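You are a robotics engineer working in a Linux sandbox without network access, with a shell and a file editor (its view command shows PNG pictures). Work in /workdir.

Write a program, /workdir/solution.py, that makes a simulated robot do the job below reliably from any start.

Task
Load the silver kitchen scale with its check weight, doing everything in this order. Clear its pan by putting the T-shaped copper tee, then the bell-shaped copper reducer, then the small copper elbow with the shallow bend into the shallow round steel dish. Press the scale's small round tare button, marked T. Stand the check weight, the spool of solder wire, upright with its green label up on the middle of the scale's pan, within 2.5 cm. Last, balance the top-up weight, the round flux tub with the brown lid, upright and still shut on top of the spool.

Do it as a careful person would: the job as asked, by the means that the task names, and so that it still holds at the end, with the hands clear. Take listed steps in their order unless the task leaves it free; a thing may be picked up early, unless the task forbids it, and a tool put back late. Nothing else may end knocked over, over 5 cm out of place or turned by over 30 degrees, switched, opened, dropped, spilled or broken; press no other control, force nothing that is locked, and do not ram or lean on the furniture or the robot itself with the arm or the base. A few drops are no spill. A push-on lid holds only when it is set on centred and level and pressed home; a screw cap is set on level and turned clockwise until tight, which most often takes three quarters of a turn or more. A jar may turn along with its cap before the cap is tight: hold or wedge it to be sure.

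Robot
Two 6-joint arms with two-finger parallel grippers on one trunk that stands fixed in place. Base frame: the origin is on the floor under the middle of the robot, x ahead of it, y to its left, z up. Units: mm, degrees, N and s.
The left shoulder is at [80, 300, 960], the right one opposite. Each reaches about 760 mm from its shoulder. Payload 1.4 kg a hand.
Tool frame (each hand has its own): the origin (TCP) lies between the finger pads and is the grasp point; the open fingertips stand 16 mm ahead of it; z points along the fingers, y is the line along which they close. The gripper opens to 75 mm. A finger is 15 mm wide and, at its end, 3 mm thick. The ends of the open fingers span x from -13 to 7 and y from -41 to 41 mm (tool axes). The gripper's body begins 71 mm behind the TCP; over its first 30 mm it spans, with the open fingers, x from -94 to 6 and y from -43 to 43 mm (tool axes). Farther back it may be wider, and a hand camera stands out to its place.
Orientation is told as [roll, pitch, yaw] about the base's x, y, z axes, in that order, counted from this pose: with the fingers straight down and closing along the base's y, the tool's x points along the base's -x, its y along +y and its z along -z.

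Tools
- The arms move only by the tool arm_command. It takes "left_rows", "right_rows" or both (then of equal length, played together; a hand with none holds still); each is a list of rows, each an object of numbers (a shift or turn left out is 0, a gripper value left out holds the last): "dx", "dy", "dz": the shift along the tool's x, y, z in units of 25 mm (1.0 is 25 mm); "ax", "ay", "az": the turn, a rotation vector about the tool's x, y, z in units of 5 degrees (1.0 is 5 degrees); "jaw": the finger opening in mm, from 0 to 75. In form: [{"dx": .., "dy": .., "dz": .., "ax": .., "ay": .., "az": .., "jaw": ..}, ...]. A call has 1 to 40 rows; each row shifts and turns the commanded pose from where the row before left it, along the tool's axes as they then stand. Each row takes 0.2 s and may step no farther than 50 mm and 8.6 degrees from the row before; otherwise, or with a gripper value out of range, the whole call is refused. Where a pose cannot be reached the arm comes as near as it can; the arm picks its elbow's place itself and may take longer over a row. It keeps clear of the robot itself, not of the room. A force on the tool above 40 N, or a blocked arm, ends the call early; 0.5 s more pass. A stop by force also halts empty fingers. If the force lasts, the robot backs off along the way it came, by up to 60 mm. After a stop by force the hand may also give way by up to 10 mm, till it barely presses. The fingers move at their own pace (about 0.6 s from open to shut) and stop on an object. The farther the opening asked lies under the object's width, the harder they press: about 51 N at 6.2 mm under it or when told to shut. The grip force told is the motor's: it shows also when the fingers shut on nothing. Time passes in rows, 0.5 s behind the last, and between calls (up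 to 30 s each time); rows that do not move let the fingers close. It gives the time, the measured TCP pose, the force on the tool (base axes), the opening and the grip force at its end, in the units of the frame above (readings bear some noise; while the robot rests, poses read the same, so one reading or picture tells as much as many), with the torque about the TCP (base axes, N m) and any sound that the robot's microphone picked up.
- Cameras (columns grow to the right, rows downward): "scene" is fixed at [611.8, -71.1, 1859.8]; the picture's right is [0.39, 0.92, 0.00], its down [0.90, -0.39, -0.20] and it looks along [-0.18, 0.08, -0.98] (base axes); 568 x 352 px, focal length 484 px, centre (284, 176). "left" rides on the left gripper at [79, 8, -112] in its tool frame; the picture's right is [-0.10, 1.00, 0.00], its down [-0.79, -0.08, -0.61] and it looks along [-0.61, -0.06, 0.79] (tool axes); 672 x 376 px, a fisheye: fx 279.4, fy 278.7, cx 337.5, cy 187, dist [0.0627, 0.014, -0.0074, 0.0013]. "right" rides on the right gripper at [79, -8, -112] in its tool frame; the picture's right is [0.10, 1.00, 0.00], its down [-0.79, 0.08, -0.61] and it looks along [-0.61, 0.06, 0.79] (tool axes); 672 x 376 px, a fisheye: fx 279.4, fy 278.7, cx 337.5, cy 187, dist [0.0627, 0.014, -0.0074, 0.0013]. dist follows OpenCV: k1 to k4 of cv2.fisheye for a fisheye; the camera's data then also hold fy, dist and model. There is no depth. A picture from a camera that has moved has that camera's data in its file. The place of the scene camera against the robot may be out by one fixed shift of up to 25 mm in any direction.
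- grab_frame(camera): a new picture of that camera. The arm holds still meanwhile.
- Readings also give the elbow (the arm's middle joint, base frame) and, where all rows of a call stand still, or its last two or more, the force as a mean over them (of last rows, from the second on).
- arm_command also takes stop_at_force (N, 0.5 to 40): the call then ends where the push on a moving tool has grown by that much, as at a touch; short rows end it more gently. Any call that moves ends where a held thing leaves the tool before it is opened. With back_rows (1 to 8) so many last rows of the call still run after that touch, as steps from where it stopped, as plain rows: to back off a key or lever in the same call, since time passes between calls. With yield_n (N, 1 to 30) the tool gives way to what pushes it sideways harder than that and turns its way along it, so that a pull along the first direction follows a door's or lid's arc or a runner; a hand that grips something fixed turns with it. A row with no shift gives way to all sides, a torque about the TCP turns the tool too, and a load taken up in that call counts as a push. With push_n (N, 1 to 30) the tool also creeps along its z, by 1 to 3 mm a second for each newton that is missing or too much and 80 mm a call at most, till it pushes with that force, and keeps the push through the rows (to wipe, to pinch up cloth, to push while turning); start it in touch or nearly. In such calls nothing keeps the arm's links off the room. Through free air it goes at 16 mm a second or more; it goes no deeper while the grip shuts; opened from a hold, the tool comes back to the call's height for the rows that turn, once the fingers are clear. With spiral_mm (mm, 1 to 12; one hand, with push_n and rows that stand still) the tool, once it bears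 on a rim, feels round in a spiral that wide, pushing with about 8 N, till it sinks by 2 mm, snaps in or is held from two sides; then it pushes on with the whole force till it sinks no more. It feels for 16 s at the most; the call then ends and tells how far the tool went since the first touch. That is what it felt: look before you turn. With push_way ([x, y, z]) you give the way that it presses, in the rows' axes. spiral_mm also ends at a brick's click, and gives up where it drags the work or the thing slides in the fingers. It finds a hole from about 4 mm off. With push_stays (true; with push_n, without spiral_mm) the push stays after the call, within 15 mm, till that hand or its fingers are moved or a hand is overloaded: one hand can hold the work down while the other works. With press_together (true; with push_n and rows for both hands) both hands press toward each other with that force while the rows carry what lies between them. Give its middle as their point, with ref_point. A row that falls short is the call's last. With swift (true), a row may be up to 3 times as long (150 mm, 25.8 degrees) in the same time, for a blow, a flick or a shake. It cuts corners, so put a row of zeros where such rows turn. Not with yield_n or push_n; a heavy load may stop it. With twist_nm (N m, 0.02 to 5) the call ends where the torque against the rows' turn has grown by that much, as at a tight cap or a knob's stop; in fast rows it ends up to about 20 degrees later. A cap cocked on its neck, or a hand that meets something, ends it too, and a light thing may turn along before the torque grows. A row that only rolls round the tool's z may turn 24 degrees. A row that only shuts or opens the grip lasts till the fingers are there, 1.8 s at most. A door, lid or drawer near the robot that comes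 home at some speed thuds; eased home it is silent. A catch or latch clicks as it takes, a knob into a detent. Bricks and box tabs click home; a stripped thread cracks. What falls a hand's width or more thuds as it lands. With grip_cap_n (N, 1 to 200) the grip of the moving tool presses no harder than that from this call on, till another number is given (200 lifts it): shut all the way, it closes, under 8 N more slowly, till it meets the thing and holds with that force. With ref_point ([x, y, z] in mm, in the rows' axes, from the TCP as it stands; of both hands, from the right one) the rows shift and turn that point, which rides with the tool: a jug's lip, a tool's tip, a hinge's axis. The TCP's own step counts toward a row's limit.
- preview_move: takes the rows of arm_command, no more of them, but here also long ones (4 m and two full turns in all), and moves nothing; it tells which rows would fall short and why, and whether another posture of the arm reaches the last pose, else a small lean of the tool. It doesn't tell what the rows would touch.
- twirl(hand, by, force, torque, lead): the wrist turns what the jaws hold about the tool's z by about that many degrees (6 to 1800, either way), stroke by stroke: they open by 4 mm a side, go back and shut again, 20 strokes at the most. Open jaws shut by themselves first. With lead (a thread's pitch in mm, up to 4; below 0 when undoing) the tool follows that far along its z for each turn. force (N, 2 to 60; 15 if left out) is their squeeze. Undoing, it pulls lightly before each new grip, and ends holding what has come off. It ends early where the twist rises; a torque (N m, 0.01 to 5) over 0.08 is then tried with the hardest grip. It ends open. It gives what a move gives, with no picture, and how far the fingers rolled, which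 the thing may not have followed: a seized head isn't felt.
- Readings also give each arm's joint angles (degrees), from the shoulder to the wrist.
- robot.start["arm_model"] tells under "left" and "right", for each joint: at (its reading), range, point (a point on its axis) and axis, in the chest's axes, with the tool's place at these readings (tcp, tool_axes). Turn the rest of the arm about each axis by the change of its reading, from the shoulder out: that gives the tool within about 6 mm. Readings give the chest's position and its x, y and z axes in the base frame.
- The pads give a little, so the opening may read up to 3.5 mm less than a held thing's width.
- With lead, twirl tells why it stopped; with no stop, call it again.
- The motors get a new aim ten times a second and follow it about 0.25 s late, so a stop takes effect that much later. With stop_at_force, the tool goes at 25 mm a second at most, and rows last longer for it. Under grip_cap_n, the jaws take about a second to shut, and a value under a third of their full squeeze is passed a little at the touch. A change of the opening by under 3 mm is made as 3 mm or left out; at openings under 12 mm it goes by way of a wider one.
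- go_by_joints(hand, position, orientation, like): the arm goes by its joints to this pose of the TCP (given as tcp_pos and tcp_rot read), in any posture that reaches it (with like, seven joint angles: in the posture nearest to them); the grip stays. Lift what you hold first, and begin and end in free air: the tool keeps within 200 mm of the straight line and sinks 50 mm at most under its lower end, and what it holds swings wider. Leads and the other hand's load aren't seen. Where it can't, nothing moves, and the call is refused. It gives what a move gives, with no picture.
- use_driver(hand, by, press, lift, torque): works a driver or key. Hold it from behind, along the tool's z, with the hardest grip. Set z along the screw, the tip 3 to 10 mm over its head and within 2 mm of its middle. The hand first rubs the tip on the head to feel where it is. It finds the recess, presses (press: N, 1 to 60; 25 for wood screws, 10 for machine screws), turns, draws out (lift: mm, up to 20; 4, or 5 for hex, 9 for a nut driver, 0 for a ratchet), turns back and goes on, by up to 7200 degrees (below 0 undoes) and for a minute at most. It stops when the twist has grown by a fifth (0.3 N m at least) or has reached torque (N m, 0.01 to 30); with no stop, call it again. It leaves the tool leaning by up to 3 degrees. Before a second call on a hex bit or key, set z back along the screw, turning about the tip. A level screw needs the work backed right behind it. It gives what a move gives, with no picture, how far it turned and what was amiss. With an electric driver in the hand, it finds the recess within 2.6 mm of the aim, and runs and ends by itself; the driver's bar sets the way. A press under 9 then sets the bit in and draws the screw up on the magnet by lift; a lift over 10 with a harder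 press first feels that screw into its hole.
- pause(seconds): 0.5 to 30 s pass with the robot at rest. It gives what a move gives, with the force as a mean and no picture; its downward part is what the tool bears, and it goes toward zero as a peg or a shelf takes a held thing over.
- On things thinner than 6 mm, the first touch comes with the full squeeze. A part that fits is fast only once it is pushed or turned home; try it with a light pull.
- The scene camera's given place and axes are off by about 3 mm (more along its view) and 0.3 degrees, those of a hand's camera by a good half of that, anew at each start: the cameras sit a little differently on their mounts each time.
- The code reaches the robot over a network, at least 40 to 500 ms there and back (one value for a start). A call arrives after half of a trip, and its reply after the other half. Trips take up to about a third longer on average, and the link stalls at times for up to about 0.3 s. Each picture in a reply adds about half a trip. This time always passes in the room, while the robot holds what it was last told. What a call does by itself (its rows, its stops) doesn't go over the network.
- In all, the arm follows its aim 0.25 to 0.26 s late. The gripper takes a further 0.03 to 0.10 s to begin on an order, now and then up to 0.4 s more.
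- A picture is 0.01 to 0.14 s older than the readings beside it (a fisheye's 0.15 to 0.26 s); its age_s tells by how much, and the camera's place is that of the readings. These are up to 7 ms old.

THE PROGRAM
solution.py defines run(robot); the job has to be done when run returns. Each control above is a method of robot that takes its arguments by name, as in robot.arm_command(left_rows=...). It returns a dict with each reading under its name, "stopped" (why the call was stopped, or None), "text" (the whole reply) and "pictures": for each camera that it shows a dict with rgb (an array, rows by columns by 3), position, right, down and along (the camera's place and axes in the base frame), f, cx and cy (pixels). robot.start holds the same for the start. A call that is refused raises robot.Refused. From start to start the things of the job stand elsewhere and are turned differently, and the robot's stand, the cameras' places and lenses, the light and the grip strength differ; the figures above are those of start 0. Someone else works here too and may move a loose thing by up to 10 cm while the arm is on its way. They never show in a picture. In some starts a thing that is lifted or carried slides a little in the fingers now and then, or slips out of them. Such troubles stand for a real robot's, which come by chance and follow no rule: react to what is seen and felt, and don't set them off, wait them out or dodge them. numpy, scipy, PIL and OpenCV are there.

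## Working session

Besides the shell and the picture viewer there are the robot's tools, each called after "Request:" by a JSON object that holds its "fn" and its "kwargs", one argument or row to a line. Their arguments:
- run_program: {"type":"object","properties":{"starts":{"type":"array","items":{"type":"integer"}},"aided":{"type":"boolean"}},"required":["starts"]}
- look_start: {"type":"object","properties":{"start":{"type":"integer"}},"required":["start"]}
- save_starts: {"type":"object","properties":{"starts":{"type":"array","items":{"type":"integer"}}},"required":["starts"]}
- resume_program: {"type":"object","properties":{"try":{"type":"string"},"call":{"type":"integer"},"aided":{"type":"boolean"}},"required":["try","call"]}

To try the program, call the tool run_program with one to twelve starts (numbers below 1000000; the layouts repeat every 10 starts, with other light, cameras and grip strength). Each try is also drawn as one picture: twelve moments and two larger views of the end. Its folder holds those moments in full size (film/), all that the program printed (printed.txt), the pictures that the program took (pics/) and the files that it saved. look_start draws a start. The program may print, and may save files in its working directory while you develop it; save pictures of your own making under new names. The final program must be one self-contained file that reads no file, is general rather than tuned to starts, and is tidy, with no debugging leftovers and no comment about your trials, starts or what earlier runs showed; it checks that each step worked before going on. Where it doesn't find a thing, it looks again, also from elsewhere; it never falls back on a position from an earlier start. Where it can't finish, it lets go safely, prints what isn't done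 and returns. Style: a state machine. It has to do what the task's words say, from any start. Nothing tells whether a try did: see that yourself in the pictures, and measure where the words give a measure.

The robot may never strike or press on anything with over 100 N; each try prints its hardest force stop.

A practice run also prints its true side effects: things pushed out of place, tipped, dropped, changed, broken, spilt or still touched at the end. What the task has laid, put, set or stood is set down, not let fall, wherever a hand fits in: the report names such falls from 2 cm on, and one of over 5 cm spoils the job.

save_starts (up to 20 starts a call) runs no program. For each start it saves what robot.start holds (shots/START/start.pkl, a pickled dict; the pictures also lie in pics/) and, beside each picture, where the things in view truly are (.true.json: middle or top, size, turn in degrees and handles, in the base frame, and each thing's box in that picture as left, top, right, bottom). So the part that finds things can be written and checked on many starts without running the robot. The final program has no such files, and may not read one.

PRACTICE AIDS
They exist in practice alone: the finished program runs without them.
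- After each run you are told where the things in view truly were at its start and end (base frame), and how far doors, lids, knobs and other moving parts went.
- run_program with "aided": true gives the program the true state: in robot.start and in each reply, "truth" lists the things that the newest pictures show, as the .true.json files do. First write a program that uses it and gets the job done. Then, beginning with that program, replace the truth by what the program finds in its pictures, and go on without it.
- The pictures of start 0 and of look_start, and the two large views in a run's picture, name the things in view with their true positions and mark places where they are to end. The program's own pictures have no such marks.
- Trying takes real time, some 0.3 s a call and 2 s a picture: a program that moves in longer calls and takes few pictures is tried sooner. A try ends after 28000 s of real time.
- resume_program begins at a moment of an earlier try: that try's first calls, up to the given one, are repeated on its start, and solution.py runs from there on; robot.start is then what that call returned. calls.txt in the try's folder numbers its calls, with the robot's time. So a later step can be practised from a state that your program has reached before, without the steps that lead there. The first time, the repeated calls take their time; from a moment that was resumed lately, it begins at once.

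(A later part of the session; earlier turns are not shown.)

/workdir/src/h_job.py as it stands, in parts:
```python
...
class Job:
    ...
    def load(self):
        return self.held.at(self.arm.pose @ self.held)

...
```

Request:
{"fn": "run_program", "kwargs": {
  "starts": [460,461,462,463,464,465,466,467,468,469]
}}

```text
start 460: the program ran to its end; ended at 285 s after 116 calls; force stops 0; side effects: none; picture: runs/045_start460/film.png
truly, at the start (base frame, mm): copper tee middle [608.0, 67.0, 919.0], turned 90.0 degrees; steel parts dish middle [646.0, 214.0, 911.0], turned 170.0 degrees; copper reducer coupling middle [619.0, -33.0, 942.0], turned -18.0 degrees; shallow copper elbow middle [545.0, 75.0, 917.0], turned 90.0 degrees; kitchen scale tare button middle [474.0, -35.0, 909.0], slid to -0.0 (shut 0.0, open 2.0); solder wire spool middle [556.0, -214.0, 911.0], turned 90.0 degrees; kitchen scale pan top [578.0, 20.0, 908.0], turned -90.0 degrees; flux tub middle [460.0, 210.0, 908.0], turned 90.0 degrees; flux tub lid middle [460.0, 210.0, 924.0], turned 90.0 degrees; eighth bend of the thin copper strip middle [420.0, 541.0, 890.0], turned to -0.0 degrees (shut 0.0, open 70.0); seventh bend of the thin copper strip middle [457.0, 542.0, 890.0], turned to -0.0 degrees (shut 0.0, open 70.0); sixth bend of the thin copper strip middle [493.0, 542.0, 890.0], turned to -0.0 degrees (shut 0.0, open 70.0); fifth bend of the thin copper strip middle [529.0, 543.0, 890.0], turned to -0.0 degrees (shut 0.0, open 70.0); thin copper strip middle [565.0, 543.0, 890.0], turned 90.0 degrees; kitchen scale middle [560.0, 20.0, 899.0], turned -90.0 degrees; fourth bend of the thin copper strip middle [601.0, 544.0, 890.0], turned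 to -0.0 degrees (shut 0.0, open 70.0)
truly, at the end (base frame, mm): copper tee middle [656.0, 249.0, 915.0], turned 117.0 degrees; steel parts dish middle [646.0, 214.0, 911.0], turned 170.0 degrees; copper reducer coupling middle [674.0, 191.0, 938.0], turned -5.0 degrees; shallow copper elbow middle [624.0, 200.0, 913.0], turned 48.0 degrees; kitchen scale tare button middle [474.0, -35.0, 909.0], slid to -0.0 (shut 0.0, open 2.0); solder wire spool middle [562.0, 12.0, 929.0], turned 121.0 degrees; kitchen scale pan top [578.0, 20.0, 908.0], turned -90.0 degrees; flux tub middle [587.0, 31.0, 968.0], turned 74.0 degrees; third bend of the thin copper strip middle [637.0, 544.0, 890.0], turned to -0.0 degrees (shut 0.0, open 70.0); first bend of the large copper sheet middle [628.0, 600.0, 890.0], turned to -0.0 degrees (shut 0.0, open 45.0); second bend of the thin copper strip middle [673.0, 545.0, 890.0], turned to -0.0 degrees (shut 0.0, open 70.0)
truly, parts that move: kitchen scale tare button slides from 0 (shut) to 2 (open) mm: -0 at the start, -0 to 2 on the way, -0 at the end; eighth bend of the thin copper strip turns from 0 (shut) to 70 (open) degrees: -0 at the start, -0 to -0 on the way, -0 at the end; seventh bend of the thin copper strip turns from 0 (shut) to 70 (open) degrees: -0 at the start, -0 to -0 on the way, -0 at the end; sixth bend of the thin copper strip turns from 0 (shut) to 70 (open) degrees: -0 at the start, -0 to -0 on the way, -0 at the end; fifth bend of the thin copper strip turns from 0 (shut) to 70 (open) degrees: -0 at the start, -0 to -0 on the way, -0 at the end; fourth bend of the thin copper strip turns from 0 (shut) to 70 (open) degrees: -0 at the start, -0 to -0 on the way, -0 at the end; third bend of the thin copper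 strip turns from 0 (shut) to 70 (open) degrees: -0 at the start, -0 to -0 on the way, -0 at the end; second bend of the thin copper strip turns from 0 (shut) to 70 (open) degrees: -0 at the start, -0 to -0 on the way, -0 at the end
The job is done.

start 461: the program ran to its end; ended at 413 s after 164 calls; force stops 0; side effects: none; picture: runs/045_start461/film.png
truly, at the start (base frame, mm): copper tee middle [558.0, 117.0, 919.0], turned 90.0 degrees; steel parts dish middle [589.0, 258.0, 911.0], turned 81.0 degrees; copper reducer coupling middle [472.0, 39.0, 942.0], turned 70.0 degrees; shallow copper elbow middle [495.0, 125.0, 917.0], turned 90.0 degrees; kitchen scale tare button middle [424.0, 15.0, 909.0], slid to -0.0 (shut 0.0, open 2.0); solder wire spool middle [490.0, -142.0, 911.0], turned 90.0 degrees; kitchen scale pan top [528.0, 70.0, 908.0], turned -90.0 degrees; flux tub middle [410.0, 260.0, 908.0], turned 90.0 degrees; flux tub lid middle [410.0, 260.0, 924.0], turned 90.0 degrees; kitchen scale middle [510.0, 70.0, 899.0], turned -90.0 degrees; tape measure middle [660.0, -130.0, 923.0], turned 120.0 degrees; eighth bend of the thin copper strip middle [370.0, 591.0, 890.0], turned to -0.0 degrees (shut 0.0, open 70.0); seventh bend of the thin copper strip middle [407.0, 592.0, 890.0], turned to -0.0 degrees (shut 0.0, open 70.0); sixth bend of the thin copper strip middle [443.0, 592.0, 890.0], turned to -0.0 degrees (shut 0.0, open 70.0); fifth bend of the thin copper strip middle [479.0, 593.0, 890.0], turned to -0.0 degrees (shut 0.0, open 70.0); thin copper strip middle [515.0, 593.0, 890.0], turned 90.0 degrees
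truly, at the end (base frame, mm): copper tee middle [599.0, 287.0, 915.0], turned 90.0 degrees; steel parts dish middle [589.0, 258.0, 911.0], turned 81.0 degrees; copper reducer coupling middle [607.0, 235.0, 938.0], turned 63.0 degrees; shallow copper elbow middle [557.0, 249.0, 913.0], turned 55.0 degrees; kitchen scale tare button middle [424.0, 15.0, 909.0], slid to -0.0 (shut 0.0, open 2.0); solder wire spool middle [499.0, 68.0, 929.0], turned 115.0 degrees; kitchen scale pan top [528.0, 70.0, 908.0], turned -90.0 degrees; flux tub middle [530.0, 80.0, 968.0], turned 70.0 degrees
truly, parts that move: kitchen scale tare button slides from 0 (shut) to 2 (open) mm: -0 at the start, -0 to 2 on the way, -0 at the end; eighth bend of the thin copper strip turns from 0 (shut) to 70 (open) degrees: -0 at the start, -0 to -0 on the way, -0 at the end; seventh bend of the thin copper strip turns from 0 (shut) to 70 (open) degrees: -0 at the start, -0 to -0 on the way, -0 at the end; sixth bend of the thin copper strip turns from 0 (shut) to 70 (open) degrees: -0 at the start, -0 to -0 on the way, -0 at the end; fifth bend of the thin copper strip turns from 0 (shut) to 70 (open) degrees: -0 at the start, -0 to -0 on the way, -0 at the end; fourth bend of the thin copper strip turns from 0 (shut) to 70 (open) degrees: -0 at the start, -0 to -0 on the way, -0 at the end; third bend of the thin copper strip turns from 0 (shut) to 70 (open) degrees: -0 at the start, -0 to -0 on the way, -0 at the end; first bend of the thin copper strip turns from 0 (shut) to 70 (open) degrees: -0 at the start, -0 to -0 on the way, -0 at the end
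Trouble in lift (spool): stopped in row 11 (right hand): the held thing left the tool
Trouble in carry (spool): stopped in row 11 (right hand): the held thing left the tool
Not seen: spool
Found the spool in a new pose.
Trouble in approach (spool): lost sight of the spool
The job is done.

start 462: the program ran to its end; ended at 250 s after 116 calls; force stops 0; side effects: none; picture: runs/045_start462/film.png
truly, at the start (base frame, mm): copper tee middle [558.0, 67.0, 919.0], turned 90.0 degrees; steel parts dish middle [544.0, 206.0, 911.0], turned 174.0 degrees; copper reducer coupling middle [467.0, -2.0, 942.0], turned 96.0 degrees; shallow copper elbow middle [495.0, 75.0, 917.0], turned 90.0 degrees; kitchen scale tare button middle [424.0, -35.0, 909.0], slid to -0.0 (shut 0.0, open 2.0); solder wire spool middle [520.0, -207.0, 911.0], turned 90.0 degrees; kitchen scale pan top [528.0, 20.0, 908.0], turned -90.0 degrees; flux tub middle [410.0, 210.0, 908.0], turned 90.0 degrees; flux tub lid middle [410.0, 210.0, 924.0], turned 90.0 degrees; eighth bend of the thin copper strip middle [370.0, 541.0, 890.0], turned to -0.0 degrees (shut 0.0, open 70.0); seventh bend of the thin copper strip middle [407.0, 542.0, 890.0], turned to -0.0 degrees (shut 0.0, open 70.0); sixth bend of the thin copper strip middle [443.0, 542.0, 890.0], turned to -0.0 degrees (shut 0.0, open 70.0); fifth bend of the thin copper strip middle [479.0, 543.0, 890.0], turned to -0.0 degrees (shut 0.0, open 70.0); thin copper strip middle [515.0, 543.0, 890.0], turned 90.0 degrees; fourth bend of the thin copper strip middle [551.0, 544.0, 890.0], turned to -0.0 degrees (shut 0.0, open 70.0); kitchen scale middle [510.0, 20.0, 899.0], turned -90.0 degrees
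truly, at the end (base frame, mm): copper tee middle [563.0, 226.0, 915.0], turned 83.0 degrees; steel parts dish middle [544.0, 206.0, 911.0], turned 174.0 degrees; copper reducer coupling middle [552.0, 177.0, 938.0], turned 78.0 degrees; shallow copper elbow middle [509.0, 202.0, 913.0], turned 61.0 degrees; kitchen scale tare button middle [424.0, -35.0, 909.0], slid to -0.0 (shut 0.0, open 2.0); solder wire spool middle [511.0, 13.0, 929.0], turned 115.0 degrees; kitchen scale pan top [528.0, 20.0, 908.0], turned -90.0 degrees; flux tub middle [546.0, 23.0, 968.0], turned 76.0 degrees; seventh bend of the thin copper strip middle [407.0, 542.0, 890.0], turned to -0.0 degrees (shut 0.0, open 70.0); sixth bend of the thin copper strip middle [443.0, 542.0, 890.0], turned to -0.0 degrees (shut 0.0, open 70.0); fifth bend of the thin copper strip middle [479.0, 543.0, 890.0], turned to -0.0 degrees (shut 0.0, open 70.0); thin copper strip middle [515.0, 543.0, 890.0], turned 90.0 degrees; fourth bend of the thin copper strip middle [551.0, 544.0, 890.0], turned to -0.0 degrees (shut 0.0, open 70.0); third bend of the thin copper strip middle [587.0, 544.0, 890.0], turned to -0.0 degrees (shut 0.0, open 70.0); first bend of the large copper sheet middle [578.0, 600.0, 890.0], turned to -0.0 degrees (shut 0.0, open 45.0); second bend of the thin copper strip middle [623.0, 545.0, 890.0], turned to -0.0 degrees (shut 0.0, open 70.0)
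truly, parts that move: kitchen scale tare button slides from 0 (shut) to 2 (open) mm: -0 at the start, -0 to 2 on the way, -0 at the end; eighth bend of the thin copper strip turns from 0 (shut) to 70 (open) degrees: -0 at the start, -0 to -0 on the way, -0 at the end; seventh bend of the thin copper strip turns from 0 (shut) to 70 (open) degrees: -0 at the start, -0 to -0 on the way, -0 at the end; sixth bend of the thin copper strip turns from 0 (shut) to 70 (open) degrees: -0 at the start, -0 to -0 on the way, -0 at the end; fifth bend of the thin copper strip turns from 0 (shut) to 70 (open) degrees: -0 at the start, -0 to -0 on the way, -0 at the end; fourth bend of the thin copper strip turns from 0 (shut) to 70 (open) degrees: -0 at the start, -0 to -0 on the way, -0 at the end; third bend of the thin copper strip turns from 0 (shut) to 70 (open) degrees: -0 at the start, -0 to -0 on the way, -0 at the end; second bend of the thin copper strip turns from 0 (shut) to 70 (open) degrees: -0 at the start, -0 to -0 on the way, -0 at the end
The job is done.

start 463: the program ran to its end; ended at 263 s after 115 calls; force stops 0; side effects: none; picture: runs/045_start463/film.png
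truly, at the start (base frame, mm): copper tee middle [558.0, 117.0, 919.0], turned 90.0 degrees; steel parts dish middle [654.0, 261.0, 911.0], turned -108.0 degrees; copper reducer coupling middle [493.0, 49.0, 942.0], turned 173.0 degrees; shallow copper elbow middle [495.0, 125.0, 917.0], turned 90.0 degrees; kitchen scale tare button middle [424.0, 15.0, 909.0], slid to -0.0 (shut 0.0, open 2.0); solder wire spool middle [447.0, -133.0, 911.0], turned 90.0 degrees; kitchen scale pan top [528.0, 70.0, 908.0], turned -90.0 degrees; flux tub middle [410.0, 260.0, 908.0], turned 90.0 degrees; flux tub lid middle [410.0, 260.0, 924.0], turned 90.0 degrees; kitchen scale middle [510.0, 70.0, 899.0], turned -90.0 degrees; tape measure middle [660.0, -130.0, 923.0], turned 120.0 degrees; seventh bend of the thin copper strip middle [407.0, 592.0, 890.0], turned to -0.0 degrees (shut 0.0, open 70.0); sixth bend of the thin copper strip middle [443.0, 592.0, 890.0], turned to -0.0 degrees (shut 0.0, open 70.0); fifth bend of the thin copper strip middle [479.0, 593.0, 890.0], turned to -0.0 degrees (shut 0.0, open 70.0); thin copper strip middle [515.0, 593.0, 890.0], turned 90.0 degrees; fourth bend of the thin copper strip middle [551.0, 594.0, 890.0], turned to -0.0 degrees (shut 0.0, open 70.0)
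truly, at the end (base frame, mm): copper tee middle [667.0, 291.0, 915.0], turned 106.0 degrees; steel parts dish middle [654.0, 261.0, 911.0], turned -108.0 degrees; copper reducer coupling middle [667.0, 237.0, 938.0], turned -155.0 degrees; shallow copper elbow middle [623.0, 261.0, 913.0], turned 63.0 degrees; kitchen scale tare button middle [424.0, 15.0, 909.0], slid to -0.0 (shut 0.0, open 2.0); solder wire spool middle [516.0, 63.0, 929.0], turned 123.0 degrees; kitchen scale pan top [528.0, 70.0, 908.0], turned -90.0 degrees; flux tub middle [545.0, 78.0, 968.0], turned 70.0 degrees; flux tub lid middle [545.0, 78.0, 984.0], turned 70.0 degrees; kitchen scale middle [510.0, 70.0, 899.0], turned -90.0 degrees
truly, parts that move: kitchen scale tare button slides from 0 (shut) to 2 (open) mm: -0 at the start, -0 to 2 on the way, -0 at the end; seventh bend of the thin copper strip turns from 0 (shut) to 70 (open) degrees: -0 at the start, -0 to -0 on the way, -0 at the end; sixth bend of the thin copper strip turns from 0 (shut) to 70 (open) degrees: -0 at the start, -0 to -0 on the way, -0 at the end; fifth bend of the thin copper strip turns from 0 (shut) to 70 (open) degrees: -0 at the start, -0 to -0 on the way, -0 at the end; fourth bend of the thin copper strip turns from 0 (shut) to 70 (open) degrees: -0 at the start, -0 to -0 on the way, -0 at the end; third bend of the thin copper strip turns from 0 (shut) to 70 (open) degrees: -0 at the start, -0 to -0 on the way, -0 at the end; first bend of the large copper sheet turns from 0 (shut) to 45 (open) degrees: -0 at the start, -0 to -0 on the way, -0 at the end; first bend of the thin copper strip turns from 0 (shut) to 70 (open) degrees: -0 at the start, -0 to -0 on the way, -0 at the end
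The job is done.

start 464: the program ran to its end; ended at 267 s after 115 calls; force stops 0; side effects: none; picture: runs/045_start464/film.png
truly, at the start (base frame, mm): copper tee middle [558.0, 67.0, 919.0], turned 90.0 degrees; steel parts dish middle [562.0, 217.0, 911.0], turned -113.0 degrees; copper reducer coupling middle [500.0, -4.0, 942.0], turned 32.0 degrees; shallow copper elbow middle [495.0, 75.0, 917.0], turned 90.0 degrees; kitchen scale tare button middle [424.0, -35.0, 909.0], slid to -0.0 (shut 0.0, open 2.0); solder wire spool middle [467.0, -161.0, 911.0], turned 90.0 degrees; kitchen scale pan top [528.0, 20.0, 908.0], turned -90.0 degrees; flux tub middle [410.0, 210.0, 908.0], turned 90.0 degrees; flux tub lid middle [410.0, 210.0, 924.0], turned 90.0 degrees; eighth bend of the thin copper strip middle [370.0, 541.0, 890.0], turned to -0.0 degrees (shut 0.0, open 70.0); seventh bend of the thin copper strip middle [407.0, 542.0, 890.0], turned to -0.0 degrees (shut 0.0, open 70.0); sixth bend of the thin copper strip middle [443.0, 542.0, 890.0], turned to -0.0 degrees (shut 0.0, open 70.0); fifth bend of the thin copper strip middle [479.0, 543.0, 890.0], turned to -0.0 degrees (shut 0.0, open 70.0); thin copper strip middle [515.0, 543.0, 890.0], turned 90.0 degrees; kitchen scale middle [510.0, 20.0, 899.0], turned -90.0 degrees; fourth bend of the thin copper strip middle [551.0, 544.0, 890.0], turned to -0.0 degrees (shut 0.0, open 70.0)
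truly, at the end (base frame, mm): copper tee middle [571.0, 248.0, 915.0], turned 83.0 degrees; steel parts dish middle [562.0, 217.0, 911.0], turned -113.0 degrees; copper reducer coupling middle [572.0, 194.0, 938.0], turned 23.0 degrees; shallow copper elbow middle [527.0, 212.0, 913.0], turned 48.0 degrees; kitchen scale tare button middle [424.0, -35.0, 909.0], slid to -0.0 (shut 0.0, open 2.0); solder wire spool middle [514.0, 15.0, 929.0], turned 117.0 degrees; kitchen scale pan top [528.0, 20.0, 908.0], turned -90.0 degrees; flux tub middle [544.0, 29.0, 968.0], turned 79.0 degrees
truly, parts that move: kitchen scale tare button slides from 0 (shut) to 2 (open) mm: -0 at the start, -0 to 2 on the way, -0 at the end; eighth bend of the thin copper strip turns from 0 (shut) to 70 (open) degrees: -0 at the start, -0 to -0 on the way, -0 at the end; seventh bend of the thin copper strip turns from 0 (shut) to 70 (open) degrees: -0 at the start, -0 to -0 on the way, -0 at the end; sixth bend of the thin copper strip turns from 0 (shut) to 70 (open) degrees: -0 at the start, -0 to -0 on the way, -0 at the end; fifth bend of the thin copper strip turns from 0 (shut) to 70 (open) degrees: -0 at the start, -0 to -0 on the way, -0 at the end; fourth bend of the thin copper strip turns from 0 (shut) to 70 (open) degrees: -0 at the start, -0 to -0 on the way, -0 at the end; third bend of the thin copper strip turns from 0 (shut) to 70 (open) degrees: -0 at the start, -0 to -0 on the way, -0 at the end; second bend of the thin copper strip turns from 0 (shut) to 70 (open) degrees: -0 at the start, -0 to -0 on the way, -0 at the end
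The job is done.

start 465: the program ran to its end; ended at 284 s after 119 calls; force stops 0; side effects: none; picture: runs/045_start465/film.png
truly, at the start (base frame, mm): copper tee middle [558.0, 67.0, 919.0], turned 90.0 degrees; steel parts dish middle [634.0, 220.0, 911.0], turned -103.0 degrees; copper reducer coupling middle [545.0, -4.0, 942.0], turned -142.0 degrees; shallow copper elbow middle [495.0, 75.0, 917.0], turned 90.0 degrees; kitchen scale tare button middle [424.0, -35.0, 909.0], slid to -0.0 (shut 0.0, open 2.0); solder wire spool middle [445.0, -201.0, 911.0], turned 90.0 degrees; kitchen scale pan top [528.0, 20.0, 908.0], turned -90.0 degrees; flux tub middle [410.0, 210.0, 908.0], turned 90.0 degrees; flux tub lid middle [410.0, 210.0, 924.0], turned 90.0 degrees; eighth bend of the thin copper strip middle [370.0, 541.0, 890.0], turned to -0.0 degrees (shut 0.0, open 70.0); seventh bend of the thin copper strip middle [407.0, 542.0, 890.0], turned to -0.0 degrees (shut 0.0, open 70.0); sixth bend of the thin copper strip middle [443.0, 542.0, 890.0], turned to -0.0 degrees (shut 0.0, open 70.0); fifth bend of the thin copper strip middle [479.0, 543.0, 890.0], turned to -0.0 degrees (shut 0.0, open 70.0); thin copper strip middle [515.0, 543.0, 890.0], turned 90.0 degrees; fourth bend of the thin copper strip middle [551.0, 544.0, 890.0], turned to -0.0 degrees (shut 0.0, open 70.0); kitchen scale middle [510.0, 20.0, 899.0], turned -90.0 degrees
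truly, at the end (base frame, mm): copper tee middle [653.0, 249.0, 915.0], turned 101.0 degrees; steel parts dish middle [634.0, 220.0, 911.0], turned -103.0 degrees; copper reducer coupling middle [664.0, 196.0, 938.0], turned -143.0 degrees; shallow copper elbow middle [624.0, 208.0, 913.0], turned 57.0 degrees; kitchen scale tare button middle [424.0, -35.0, 909.0], slid to -0.0 (shut 0.0, open 2.0); solder wire spool middle [515.0, 14.0, 929.0], turned 120.0 degrees; kitchen scale pan top [528.0, 20.0, 908.0], turned -90.0 degrees; flux tub middle [547.0, 29.0, 968.0], turned 80.0 degrees; second bend of the thin copper strip middle [623.0, 545.0, 890.0], turned to -0.0 degrees (shut 0.0, open 70.0)
truly, parts that move: kitchen scale tare button slides from 0 (shut) to 2 (open) mm: -0 at the start, -0 to 2 on the way, -0 at the end; eighth bend of the thin copper strip turns from 0 (shut) to 70 (open) degrees: -0 at the start, -0 to -0 on the way, -0 at the end; seventh bend of the thin copper strip turns from 0 (shut) to 70 (open) degrees: -0 at the start, -0 to -0 on the way, -0 at the end; sixth bend of the thin copper strip turns from 0 (shut) to 70 (open) degrees: -0 at the start, -0 to -0 on the way, -0 at the end; fifth bend of the thin copper strip turns from 0 (shut) to 70 (open) degrees: -0 at the start, -0 to -0 on the way, -0 at the end; fourth bend of the thin copper strip turns from 0 (shut) to 70 (open) degrees: -0 at the start, -0 to -0 on the way, -0 at the end; third bend of the thin copper strip turns from 0 (shut) to 70 (open) degrees: -0 at the start, -0 to -0 on the way, -0 at the end; second bend of the thin copper strip turns from 0 (shut) to 70 (open) degrees: -0 at the start, -0 to -0 on the way, -0 at the end
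The job is done.

start 466: the program ran to its end; ended at 91 s after 30 calls; force stops 0; side effects: tee was dropped, not set down; copper tee was let fall 5 cm into its place; picture: runs/045_start466/film.png
truly, at the start (base frame, mm): copper tee middle [608.0, 17.0, 919.0], turned 90.0 degrees; steel parts dish middle [664.0, 170.0, 911.0], turned -123.0 degrees; copper reducer coupling middle [509.0, -55.0, 942.0], turned 103.0 degrees; shallow copper elbow middle [545.0, 25.0, 917.0], turned 90.0 degrees; kitchen scale tare button middle [474.0, -85.0, 909.0], slid to -0.0 (shut 0.0, open 2.0); solder wire spool middle [461.0, -267.0, 911.0], turned 90.0 degrees; kitchen scale pan top [578.0, -30.0, 908.0], turned -90.0 degrees; flux tub middle [460.0, 160.0, 908.0], turned 90.0 degrees; flux tub lid middle [460.0, 160.0, 924.0], turned 90.0 degrees; eighth bend of the thin copper strip middle [420.0, 491.0, 890.0], turned to -0.0 degrees (shut 0.0, open 70.0); seventh bend of the thin copper strip middle [457.0, 492.0, 890.0], turned to -0.0 degrees (shut 0.0, open 70.0); sixth bend of the thin copper strip middle [493.0, 492.0, 890.0], turned to -0.0 degrees (shut 0.0, open 70.0); fifth bend of the thin copper strip middle [529.0, 493.0, 890.0], turned to -0.0 degrees (shut 0.0, open 70.0); thin copper strip middle [565.0, 493.0, 890.0], turned 90.0 degrees; fourth bend of the thin copper strip middle [601.0, 494.0, 890.0], turned to -0.0 degrees (shut 0.0, open 70.0); kitchen scale middle [560.0, -30.0, 899.0], turned -90.0 degrees
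truly, at the end (base frame, mm): copper tee middle [765.0, -15.0, 901.0], turned -48.0 degrees; steel parts dish middle [664.0, 170.0, 911.0], turned -123.0 degrees; copper reducer coupling middle [509.0, -55.0, 942.0], turned 103.0 degrees; shallow copper elbow middle [545.0, 25.0, 917.0], turned 90.0 degrees; kitchen scale tare button middle [474.0, -85.0, 909.0], slid to -0.0 (shut 0.0, open 2.0); solder wire spool middle [461.0, -267.0, 911.0], turned 90.0 degrees; kitchen scale pan top [578.0, -30.0, 908.0], turned -90.0 degrees; eighth bend of the thin copper strip middle [420.0, 491.0, 890.0], turned to -0.0 degrees (shut 0.0, open 70.0); seventh bend of the thin copper strip middle [457.0, 492.0, 890.0], turned to -0.0 degrees (shut 0.0, open 70.0); sixth bend of the thin copper strip middle [493.0, 492.0, 890.0], turned to -0.0 degrees (shut 0.0, open 70.0); fifth bend of the thin copper strip middle [529.0, 493.0, 890.0], turned to -0.0 degrees (shut 0.0, open 70.0); flux tub lid middle [460.0, 160.0, 924.0], turned 90.0 degrees; thin copper strip middle [565.0, 493.0, 890.0], turned 90.0 degrees; fourth bend of the thin copper strip middle [601.0, 494.0, 890.0], turned to -0.0 degrees (shut 0.0, open 70.0); third bend of the thin copper strip middle [637.0, 494.0, 890.0], turned to -0.0 degrees (shut 0.0, open 70.0); first bend of the large copper sheet middle [628.0, 550.0, 890.0], turned to -0.0 degrees (shut 0.0, open 45.0)
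truly, parts that move: kitchen scale tare button slides from 0 (shut) to 2 (open) mm: -0 at the start, -0 to -0 on the way, -0 at the end; eighth bend of the thin copper strip turns from 0 (shut) to 70 (open) degrees: -0 at the start, -0 to -0 on the way, -0 at the end; seventh bend of the thin copper strip turns from 0 (shut) to 70 (open) degrees: -0 at the start, -0 to -0 on the way, -0 at the end; sixth bend of the thin copper strip turns from 0 (shut) to 70 (open) degrees: -0 at the start, -0 to -0 on the way, -0 at the end; fifth bend of the thin copper strip turns from 0 (shut) to 70 (open) degrees: -0 at the start, -0 to -0 on the way, -0 at the end; fourth bend of the thin copper strip turns from 0 (shut) to 70 (open) degrees: -0 at the start, -0 to -0 on the way, -0 at the end; third bend of the thin copper strip turns from 0 (shut) to 70 (open) degrees: -0 at the start, -0 to -0 on the way, -0 at the end; first bend of the large copper sheet turns from 0 (shut) to 45 (open) degrees: -0 at the start, -0 to -0 on the way, -0 at the end
Trouble in carry (tee): stopped in row 8 (left hand): the held thing left the tool
Trouble in approach (tee): no way to bring the tee to its place
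Trouble in approach (tee): no way to bring the tee to its place
Trouble in approach (tee): no way to bring the tee to its place
Trouble in approach (tee): no way to bring the tee to its place
Trouble in approach (tee): no way to bring the tee to its place
Trouble in approach (tee): no way to bring the tee to its place
Trouble in approach (tee): no way to bring the tee to its place
Not done: put the tee into the dish; put the reducer into the dish; put the elbow into the dish; press the tare button; stand the spool on the middle of the pan; balance the tub on the spool

start 467: the program ran to its end; ended at 265 s after 115 calls; force stops 0; side effects: none; picture: runs/045_start467/film.png
truly, at the start (base frame, mm): copper tee middle [508.0, 17.0, 919.0], turned 90.0 degrees; steel parts dish middle [588.0, 169.0, 911.0], turned -18.0 degrees; copper reducer coupling middle [441.0, -59.0, 942.0], turned 24.0 degrees; shallow copper elbow middle [445.0, 25.0, 917.0], turned 90.0 degrees; kitchen scale tare button middle [374.0, -85.0, 909.0], slid to -0.0 (shut 0.0, open 2.0); solder wire spool middle [461.0, -259.0, 911.0], turned 90.0 degrees; kitchen scale pan top [478.0, -30.0, 908.0], turned -90.0 degrees; flux tub middle [360.0, 160.0, 908.0], turned 90.0 degrees; eighth bend of the thin copper strip middle [320.0, 491.0, 890.0], turned to -0.0 degrees (shut 0.0, open 70.0); seventh bend of the thin copper strip middle [357.0, 492.0, 890.0], turned to -0.0 degrees (shut 0.0, open 70.0); sixth bend of the thin copper strip middle [393.0, 492.0, 890.0], turned to -0.0 degrees (shut 0.0, open 70.0); fifth bend of the thin copper strip middle [429.0, 493.0, 890.0], turned to -0.0 degrees (shut 0.0, open 70.0); thin copper strip middle [465.0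, 493.0, 890.0], turned 90.0 degrees; tape measure middle [610.0, -230.0, 923.0], turned 120.0 degrees; fourth bend of the thin copper strip middle [501.0, 494.0, 890.0], turned to -0.0 degrees (shut 0.0, open 70.0); first bend of the large copper sheet middle [528.0, 550.0, 890.0], turned to -0.0 degrees (shut 0.0, open 45.0)
truly, at the end (base frame, mm): copper tee middle [613.0, 189.0, 915.0], turned 79.0 degrees; steel parts dish middle [588.0, 169.0, 911.0], turned -18.0 degrees; copper reducer coupling middle [576.0, 143.0, 938.0], turned 50.0 degrees; shallow copper elbow middle [564.0, 187.0, 913.0], turned 50.0 degrees; kitchen scale tare button middle [374.0, -85.0, 909.0], slid to -0.0 (shut 0.0, open 2.0); solder wire spool middle [464.0, -35.0, 929.0], turned 118.0 degrees; kitchen scale pan top [478.0, -30.0, 908.0], turned -90.0 degrees; flux tub middle [491.0, -18.0, 968.0], turned 77.0 degrees; eighth bend of the thin copper strip middle [320.0, 491.0, 890.0], turned to -0.0 degrees (shut 0.0, open 70.0); seventh bend of the thin copper strip middle [357.0, 492.0, 890.0], turned to -0.0 degrees (shut 0.0, open 70.0); sixth bend of the thin copper strip middle [393.0, 492.0, 890.0], turned to -0.0 degrees (shut 0.0, open 70.0); fifth bend of the thin copper strip middle [429.0, 493.0, 890.0], turned to -0.0 degrees (shut 0.0, open 70.0); thin copper strip middle [465.0, 493.0, 890.0], turned 90.0 degrees; first bend of the large copper sheet middle [528.0, 550.0, 890.0], turned to -0.0 degrees (shut 0.0, open 45.0); tape measure middle [610.0, -230.0, 923.0], turned 120.0 degrees
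truly, parts that move: kitchen scale tare button slides from 0 (shut) to 2 (open) mm: -0 at the start, -0 to 2 on the way, -0 at the end; eighth bend of the thin copper strip turns from 0 (shut) to 70 (open) degrees: -0 at the start, -0 to -0 on the way, -0 at the end; seventh bend of the thin copper strip turns from 0 (shut) to 70 (open) degrees: -0 at the start, -0 to -0 on the way, -0 at the end; sixth bend of the thin copper strip turns from 0 (shut) to 70 (open) degrees: -0 at the start, -0 to -0 on the way, -0 at the end; fifth bend of the thin copper strip turns from 0 (shut) to 70 (open) degrees: -0 at the start, -0 to -0 on the way, -0 at the end; fourth bend of the thin copper strip turns from 0 (shut) to 70 (open) degrees: -0 at the start, -0 to -0 on the way, -0 at the end; first bend of the large copper sheet turns from 0 (shut) to 45 (open) degrees: -0 at the start, -0 to -0 on the way, -0 at the end; first bend of the thin copper strip turns from 0 (shut) to 70 (open) degrees: -0 at the start, -0 to -0 on the way, -0 at the end
The job is done.

start 468: the program ran to its end; ended at 309 s after 137 calls; force stops 0; side effects: none; picture: runs/045_start468/film.png
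truly, at the start (base frame, mm): copper tee middle [558.0, 17.0, 919.0], turned 90.0 degrees; steel parts dish middle [655.0, 181.0, 911.0], turned 10.0 degrees; copper reducer coupling middle [477.0, -60.0, 942.0], turned 177.0 degrees; shallow copper elbow middle [495.0, 25.0, 917.0], turned 90.0 degrees; kitchen scale tare button middle [424.0, -85.0, 909.0], slid to -0.0 (shut 0.0, open 2.0); solder wire spool middle [506.0, -228.0, 911.0], turned 90.0 degrees; kitchen scale pan top [528.0, -30.0, 908.0], turned -90.0 degrees; flux tub middle [410.0, 160.0, 908.0], turned 90.0 degrees; flux tub lid middle [410.0, 160.0, 924.0], turned 90.0 degrees; eighth bend of the thin copper strip middle [370.0, 491.0, 890.0], turned to -0.0 degrees (shut 0.0, open 70.0); seventh bend of the thin copper strip middle [407.0, 492.0, 890.0], turned to -0.0 degrees (shut 0.0, open 70.0); sixth bend of the thin copper strip middle [443.0, 492.0, 890.0], turned to -0.0 degrees (shut 0.0, open 70.0); fifth bend of the thin copper strip middle [479.0, 493.0, 890.0], turned to -0.0 degrees (shut 0.0, open 70.0); thin copper strip middle [515.0, 493.0, 890.0], turned 90.0 degrees; fourth bend of the thin copper strip middle [551.0, 494.0, 890.0], turned to -0.0 degrees (shut 0.0, open 70.0); kitchen scale middle [510.0, -30.0, 899.0], turned -90.0 degrees
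truly, at the end (base frame, mm): copper tee middle [671.0, 204.0, 915.0], turned 88.0 degrees; steel parts dish middle [655.0, 181.0, 911.0], turned 10.0 degrees; copper reducer coupling middle [660.0, 151.0, 938.0], turned -157.0 degrees; shallow copper elbow middle [626.0, 181.0, 913.0], turned 55.0 degrees; kitchen scale tare button middle [424.0, -85.0, 909.0], slid to -0.0 (shut 0.0, open 2.0); solder wire spool middle [513.0, -36.0, 929.0], turned 120.0 degrees; kitchen scale pan top [528.0, -30.0, 908.0], turned -90.0 degrees; flux tub middle [541.0, -18.0, 968.0], turned 76.0 degrees; eighth bend of the thin copper strip middle [370.0, 491.0, 890.0], turned to -0.0 degrees (shut 0.0, open 70.0); tape measure middle [660.0, -230.0, 923.0], turned 120.0 degrees
truly, parts that move: kitchen scale tare button slides from 0 (shut) to 2 (open) mm: -0 at the start, -0 to 2 on the way, -0 at the end; eighth bend of the thin copper strip turns from 0 (shut) to 70 (open) degrees: -0 at the start, -0 to -0 on the way, -0 at the end; seventh bend of the thin copper strip turns from 0 (shut) to 70 (open) degrees: -0 at the start, -0 to -0 on the way, -0 at the end; sixth bend of the thin copper strip turns from 0 (shut) to 70 (open) degrees: -0 at the start, -0 to -0 on the way, -0 at the end; fifth bend of the thin copper strip turns from 0 (shut) to 70 (open) degrees: -0 at the start, -0 to -0 on the way, -0 at the end; fourth bend of the thin copper strip turns from 0 (shut) to 70 (open) degrees: -0 at the start, -0 to -0 on the way, -0 at the end; third bend of the thin copper strip turns from 0 (shut) to 70 (open) degrees: -0 at the start, -0 to -0 on the way, -0 at the end; first bend of the thin copper strip turns from 0 (shut) to 70 (open) degrees: -0 at the start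, -0 to -0 on the way, -0 at the end
Trouble in lift (reducer): stopped in row 9 (left hand): the held thing left the tool
The job is done.

start 469: the program ran to its end; ended at 257 s after 116 calls; force stops 0; side effects: none; picture: runs/045_start469/film.png
truly, at the start (base frame, mm): copper tee middle [558.0, 67.0, 919.0], turned 90.0 degrees; steel parts dish middle [563.0, 235.0, 911.0], turned 67.0 degrees; copper reducer coupling middle [460.0, -34.0, 942.0], turned 44.0 degrees; shallow copper elbow middle [495.0, 75.0, 917.0], turned 90.0 degrees; kitchen scale tare button middle [424.0, -35.0, 909.0], slid to -0.0 (shut 0.0, open 2.0); solder wire spool middle [434.0, -247.0, 911.0], turned 90.0 degrees; kitchen scale pan top [528.0, 20.0, 908.0], turned -90.0 degrees; flux tub middle [410.0, 210.0, 908.0], turned 90.0 degrees; flux tub lid middle [410.0, 210.0, 924.0], turned 90.0 degrees; eighth bend of the thin copper strip middle [370.0, 541.0, 890.0], turned to -0.0 degrees (shut 0.0, open 70.0); seventh bend of the thin copper strip middle [407.0, 542.0, 890.0], turned to -0.0 degrees (shut 0.0, open 70.0); sixth bend of the thin copper strip middle [443.0, 542.0, 890.0], turned to -0.0 degrees (shut 0.0, open 70.0); fifth bend of the thin copper strip middle [479.0, 543.0, 890.0], turned to -0.0 degrees (shut 0.0, open 70.0); thin copper strip middle [515.0, 543.0, 890.0], turned 90.0 degrees; kitchen scale middle [510.0, 20.0, 899.0], turned -90.0 degrees; fourth bend of the thin copper strip middle [551.0, 544.0, 890.0], turned to -0.0 degrees (shut 0.0, open 70.0)
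truly, at the end (base frame, mm): copper tee middle [578.0, 264.0, 915.0], turned 92.0 degrees; steel parts dish middle [563.0, 235.0, 911.0], turned 67.0 degrees; copper reducer coupling middle [574.0, 209.0, 938.0], turned 41.0 degrees; shallow copper elbow middle [526.0, 234.0, 913.0], turned 58.0 degrees; kitchen scale tare button middle [424.0, -35.0, 909.0], slid to -0.0 (shut 0.0, open 2.0); solder wire spool middle [514.0, 13.0, 929.0], turned 117.0 degrees; kitchen scale pan top [528.0, 20.0, 908.0], turned -90.0 degrees; flux tub middle [545.0, 27.0, 968.0], turned 74.0 degrees; eighth bend of the thin copper strip middle [370.0, 541.0, 890.0], turned to -0.0 degrees (shut 0.0, open 70.0); seventh bend of the thin copper strip middle [407.0, 542.0, 890.0], turned to -0.0 degrees (shut 0.0, open 70.0); sixth bend of the thin copper strip middle [443.0, 542.0, 890.0], turned to -0.0 degrees (shut 0.0, open 70.0); first bend of the large copper sheet middle [578.0, 600.0, 890.0], turned to -0.0 degrees (shut 0.0, open 45.0)
truly, parts that move: kitchen scale tare button slides from 0 (shut) to 2 (open) mm: -0 at the start, -0 to 2 on the way, -0 at the end; eighth bend of the thin copper strip turns from 0 (shut) to 70 (open) degrees: -0 at the start, -0 to -0 on the way, -0 at the end; seventh bend of the thin copper strip turns from 0 (shut) to 70 (open) degrees: -0 at the start, -0 to -0 on the way, -0 at the end; sixth bend of the thin copper strip turns from 0 (shut) to 70 (open) degrees: -0 at the start, -0 to -0 on the way, -0 at the end; fifth bend of the thin copper strip turns from 0 (shut) to 70 (open) degrees: -0 at the start, -0 to -0 on the way, -0 at the end; fourth bend of the thin copper strip turns from 0 (shut) to 70 (open) degrees: -0 at the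 start, -0 to -0 on the way, -0 at the end; third bend of the thin copper strip turns from 0 (shut) to 70 (open) degrees: -0 at the start, -0 to -0 on the way, -0 at the end; first bend of the thin copper strip turns from 0 (shut) to 70 (open) degrees: -0 at the start, -0 to -0 on the way, -0 at the end
The job is done.
```

```bash
cd /workdir; head -42 runs/045_start466/dbg.txt | tail -30 | cut -c1-170; python3 - <<'EOF'
import pickle
L=pickle.load(open('/workdir/runs/045_start466/log.pkl','rb'))
for k in range(12,21):
    n,a,r=L[k]; print(k,n,r.get('clock'),r.get('left_width'),r.get('left_grip_force'),r.get('left_tcp_pos'),r.get('stopped'),[l for l in r['text'].split('\n') if l.startswith('heard')])
EOF
```

```text
    go 4 to [ 381.2   97.2 1040.6] miss [ 1.6 -1.9 -0.8] 0.3 ln20 w38.1 F [-3.   2.9 -2.8]
    look 5 s248 err [ 6.3 15.3  4.7] [0.9 2.1 0.4] sca57/61 dis65/59 tub65/65 red54/20 tee70/20 elb68/53 spo65/66
    go 6 to [556.5  33.  990.4] miss [0.2 1.7 0.4] 0.4 ln49 w58.1 F [-5.2  3.3 -1.9]
    look 7 s166 err [ 7.5 17.2 -3.2] [ 1.2  2.1 -0.4] sca39/43 dis62/53 red60/58 tee67/50 elb54/71 spo54/12
    go 8 to [586.8  29.  953.3] miss [-0.2 -1.3 -0.4] 0.1 ln49 w58.1 F [-4.8  3.8 -1.6]
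    look 9 s102 err [ 6.7 15.3 -4.1] [ 1.2  2.  -0.5] sca39/29 dis48/37 red59/51 tee45/37 elb57/68
take tee left call 9 t 36.3
    go 10 to [605.1  28.5 931.5] miss [ 1.1 -1.7  3.3] 0.7 ln50 w58.1 F [-1.   0.1  1.4]
    look 11 s99 err [ 6.5 15.  -4.2] [ 1.3  2.  -0.6] sca55/26 dis57/36 red62/36 tee39/31 elb54/71
    go 12 to [594.2  28.2 949.4] miss [-0.2  1.7 -0.6] 0.2 ln49 w58.1 F [ 4.4 -2.5  0.2]
    go 13 to [604.6  28.2 931.5] miss [-1.2 -0.7 -2.2] 0.3 ln49 w58.1 F [-5.6  3.7 -0.8]
    look 14 s107 err [ 6.5 15.2 -4.1] [ 1.3  2.  -0.6] sca62/25 dis58/37 red64/35 tee53/29 elb53/65
    grip 15 (0, 30) 38.5 31.3
lift tee left call 15 t 51.7
    go 16 to [605.3  26.6 954.1] miss [ 0.7 -0.5  3.4] 0.4 ln50 w38.5 F [ 5.  -3.8  0.2]
    look 17 s95 err [ 6.7 15.  -5.5] [ 1.2  2.1 -0.6] sca35/28 dis51/40 red59/35 elb62/62 tee50/34d2
    held [-0.4 -2.6  0.9] tilt 3
carry tee left call 17 t 54.6
    ! 18 ['stopped in row 8 (left hand): the held thing left the tool; the commanded pose is now the measured one']
put_back tee left call 19 t 60.1
    grip 20 (0, 30) 0.7 0.0
open_hand tee left call 20 t 62.6
    go 21 to [ 615.1  122.6 1012.3] miss [ 0.4  0.1 -0.4] 0.4 ln50 w0.7 F [ 5.9 -2.   2.1]
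clear_view tee left call 21 t 65.4
    go 22 to [ 276.4  425.  1050. ] miss [-2.1 -2.1  0.3] 0.5 ln14 w37.6 F [ 0.2 -0.8 -2.3]
survey tee None call 22 t 72.0
    seek scale 0.66 [567.1 -20.2 895.6] 0 1
    seek dish 0.86 [671.5 178.5 895.6] 0 1
    seek tub 0.72 [467.8 169.4 895.6] 0 1
    seek reducer 0.74 [515.  -45.  913.6] 0 1
12 arm_command 44.8 58.1 0.1 [587.3, 14.8, 952.9] None []
13 arm_command 47.4 58.1 0.1 [597.0, 12.4, 933.5] None []
14 grab_frame None None None None None []
15 arm_command 51.7 38.5 31.3 [598.8, 11.4, 934.3] None []
16 arm_command 54.6 38.5 31.5 [599.1, 11.2, 961.7] None []
17 grab_frame None None None None None []
18 arm_command 58.9 18.3 0.0 [639.0, 107.1, 981.9] stopped in row 8 (left hand): the held thing left the tool; the commanded pose is now the measured one []
19 go_by_joints 60.1 0.7 0.0 [638.9, 107.7, 981.7] None []
20 arm_command 62.6 0.7 0.0 [639.0, 107.7, 981.9] None []
```

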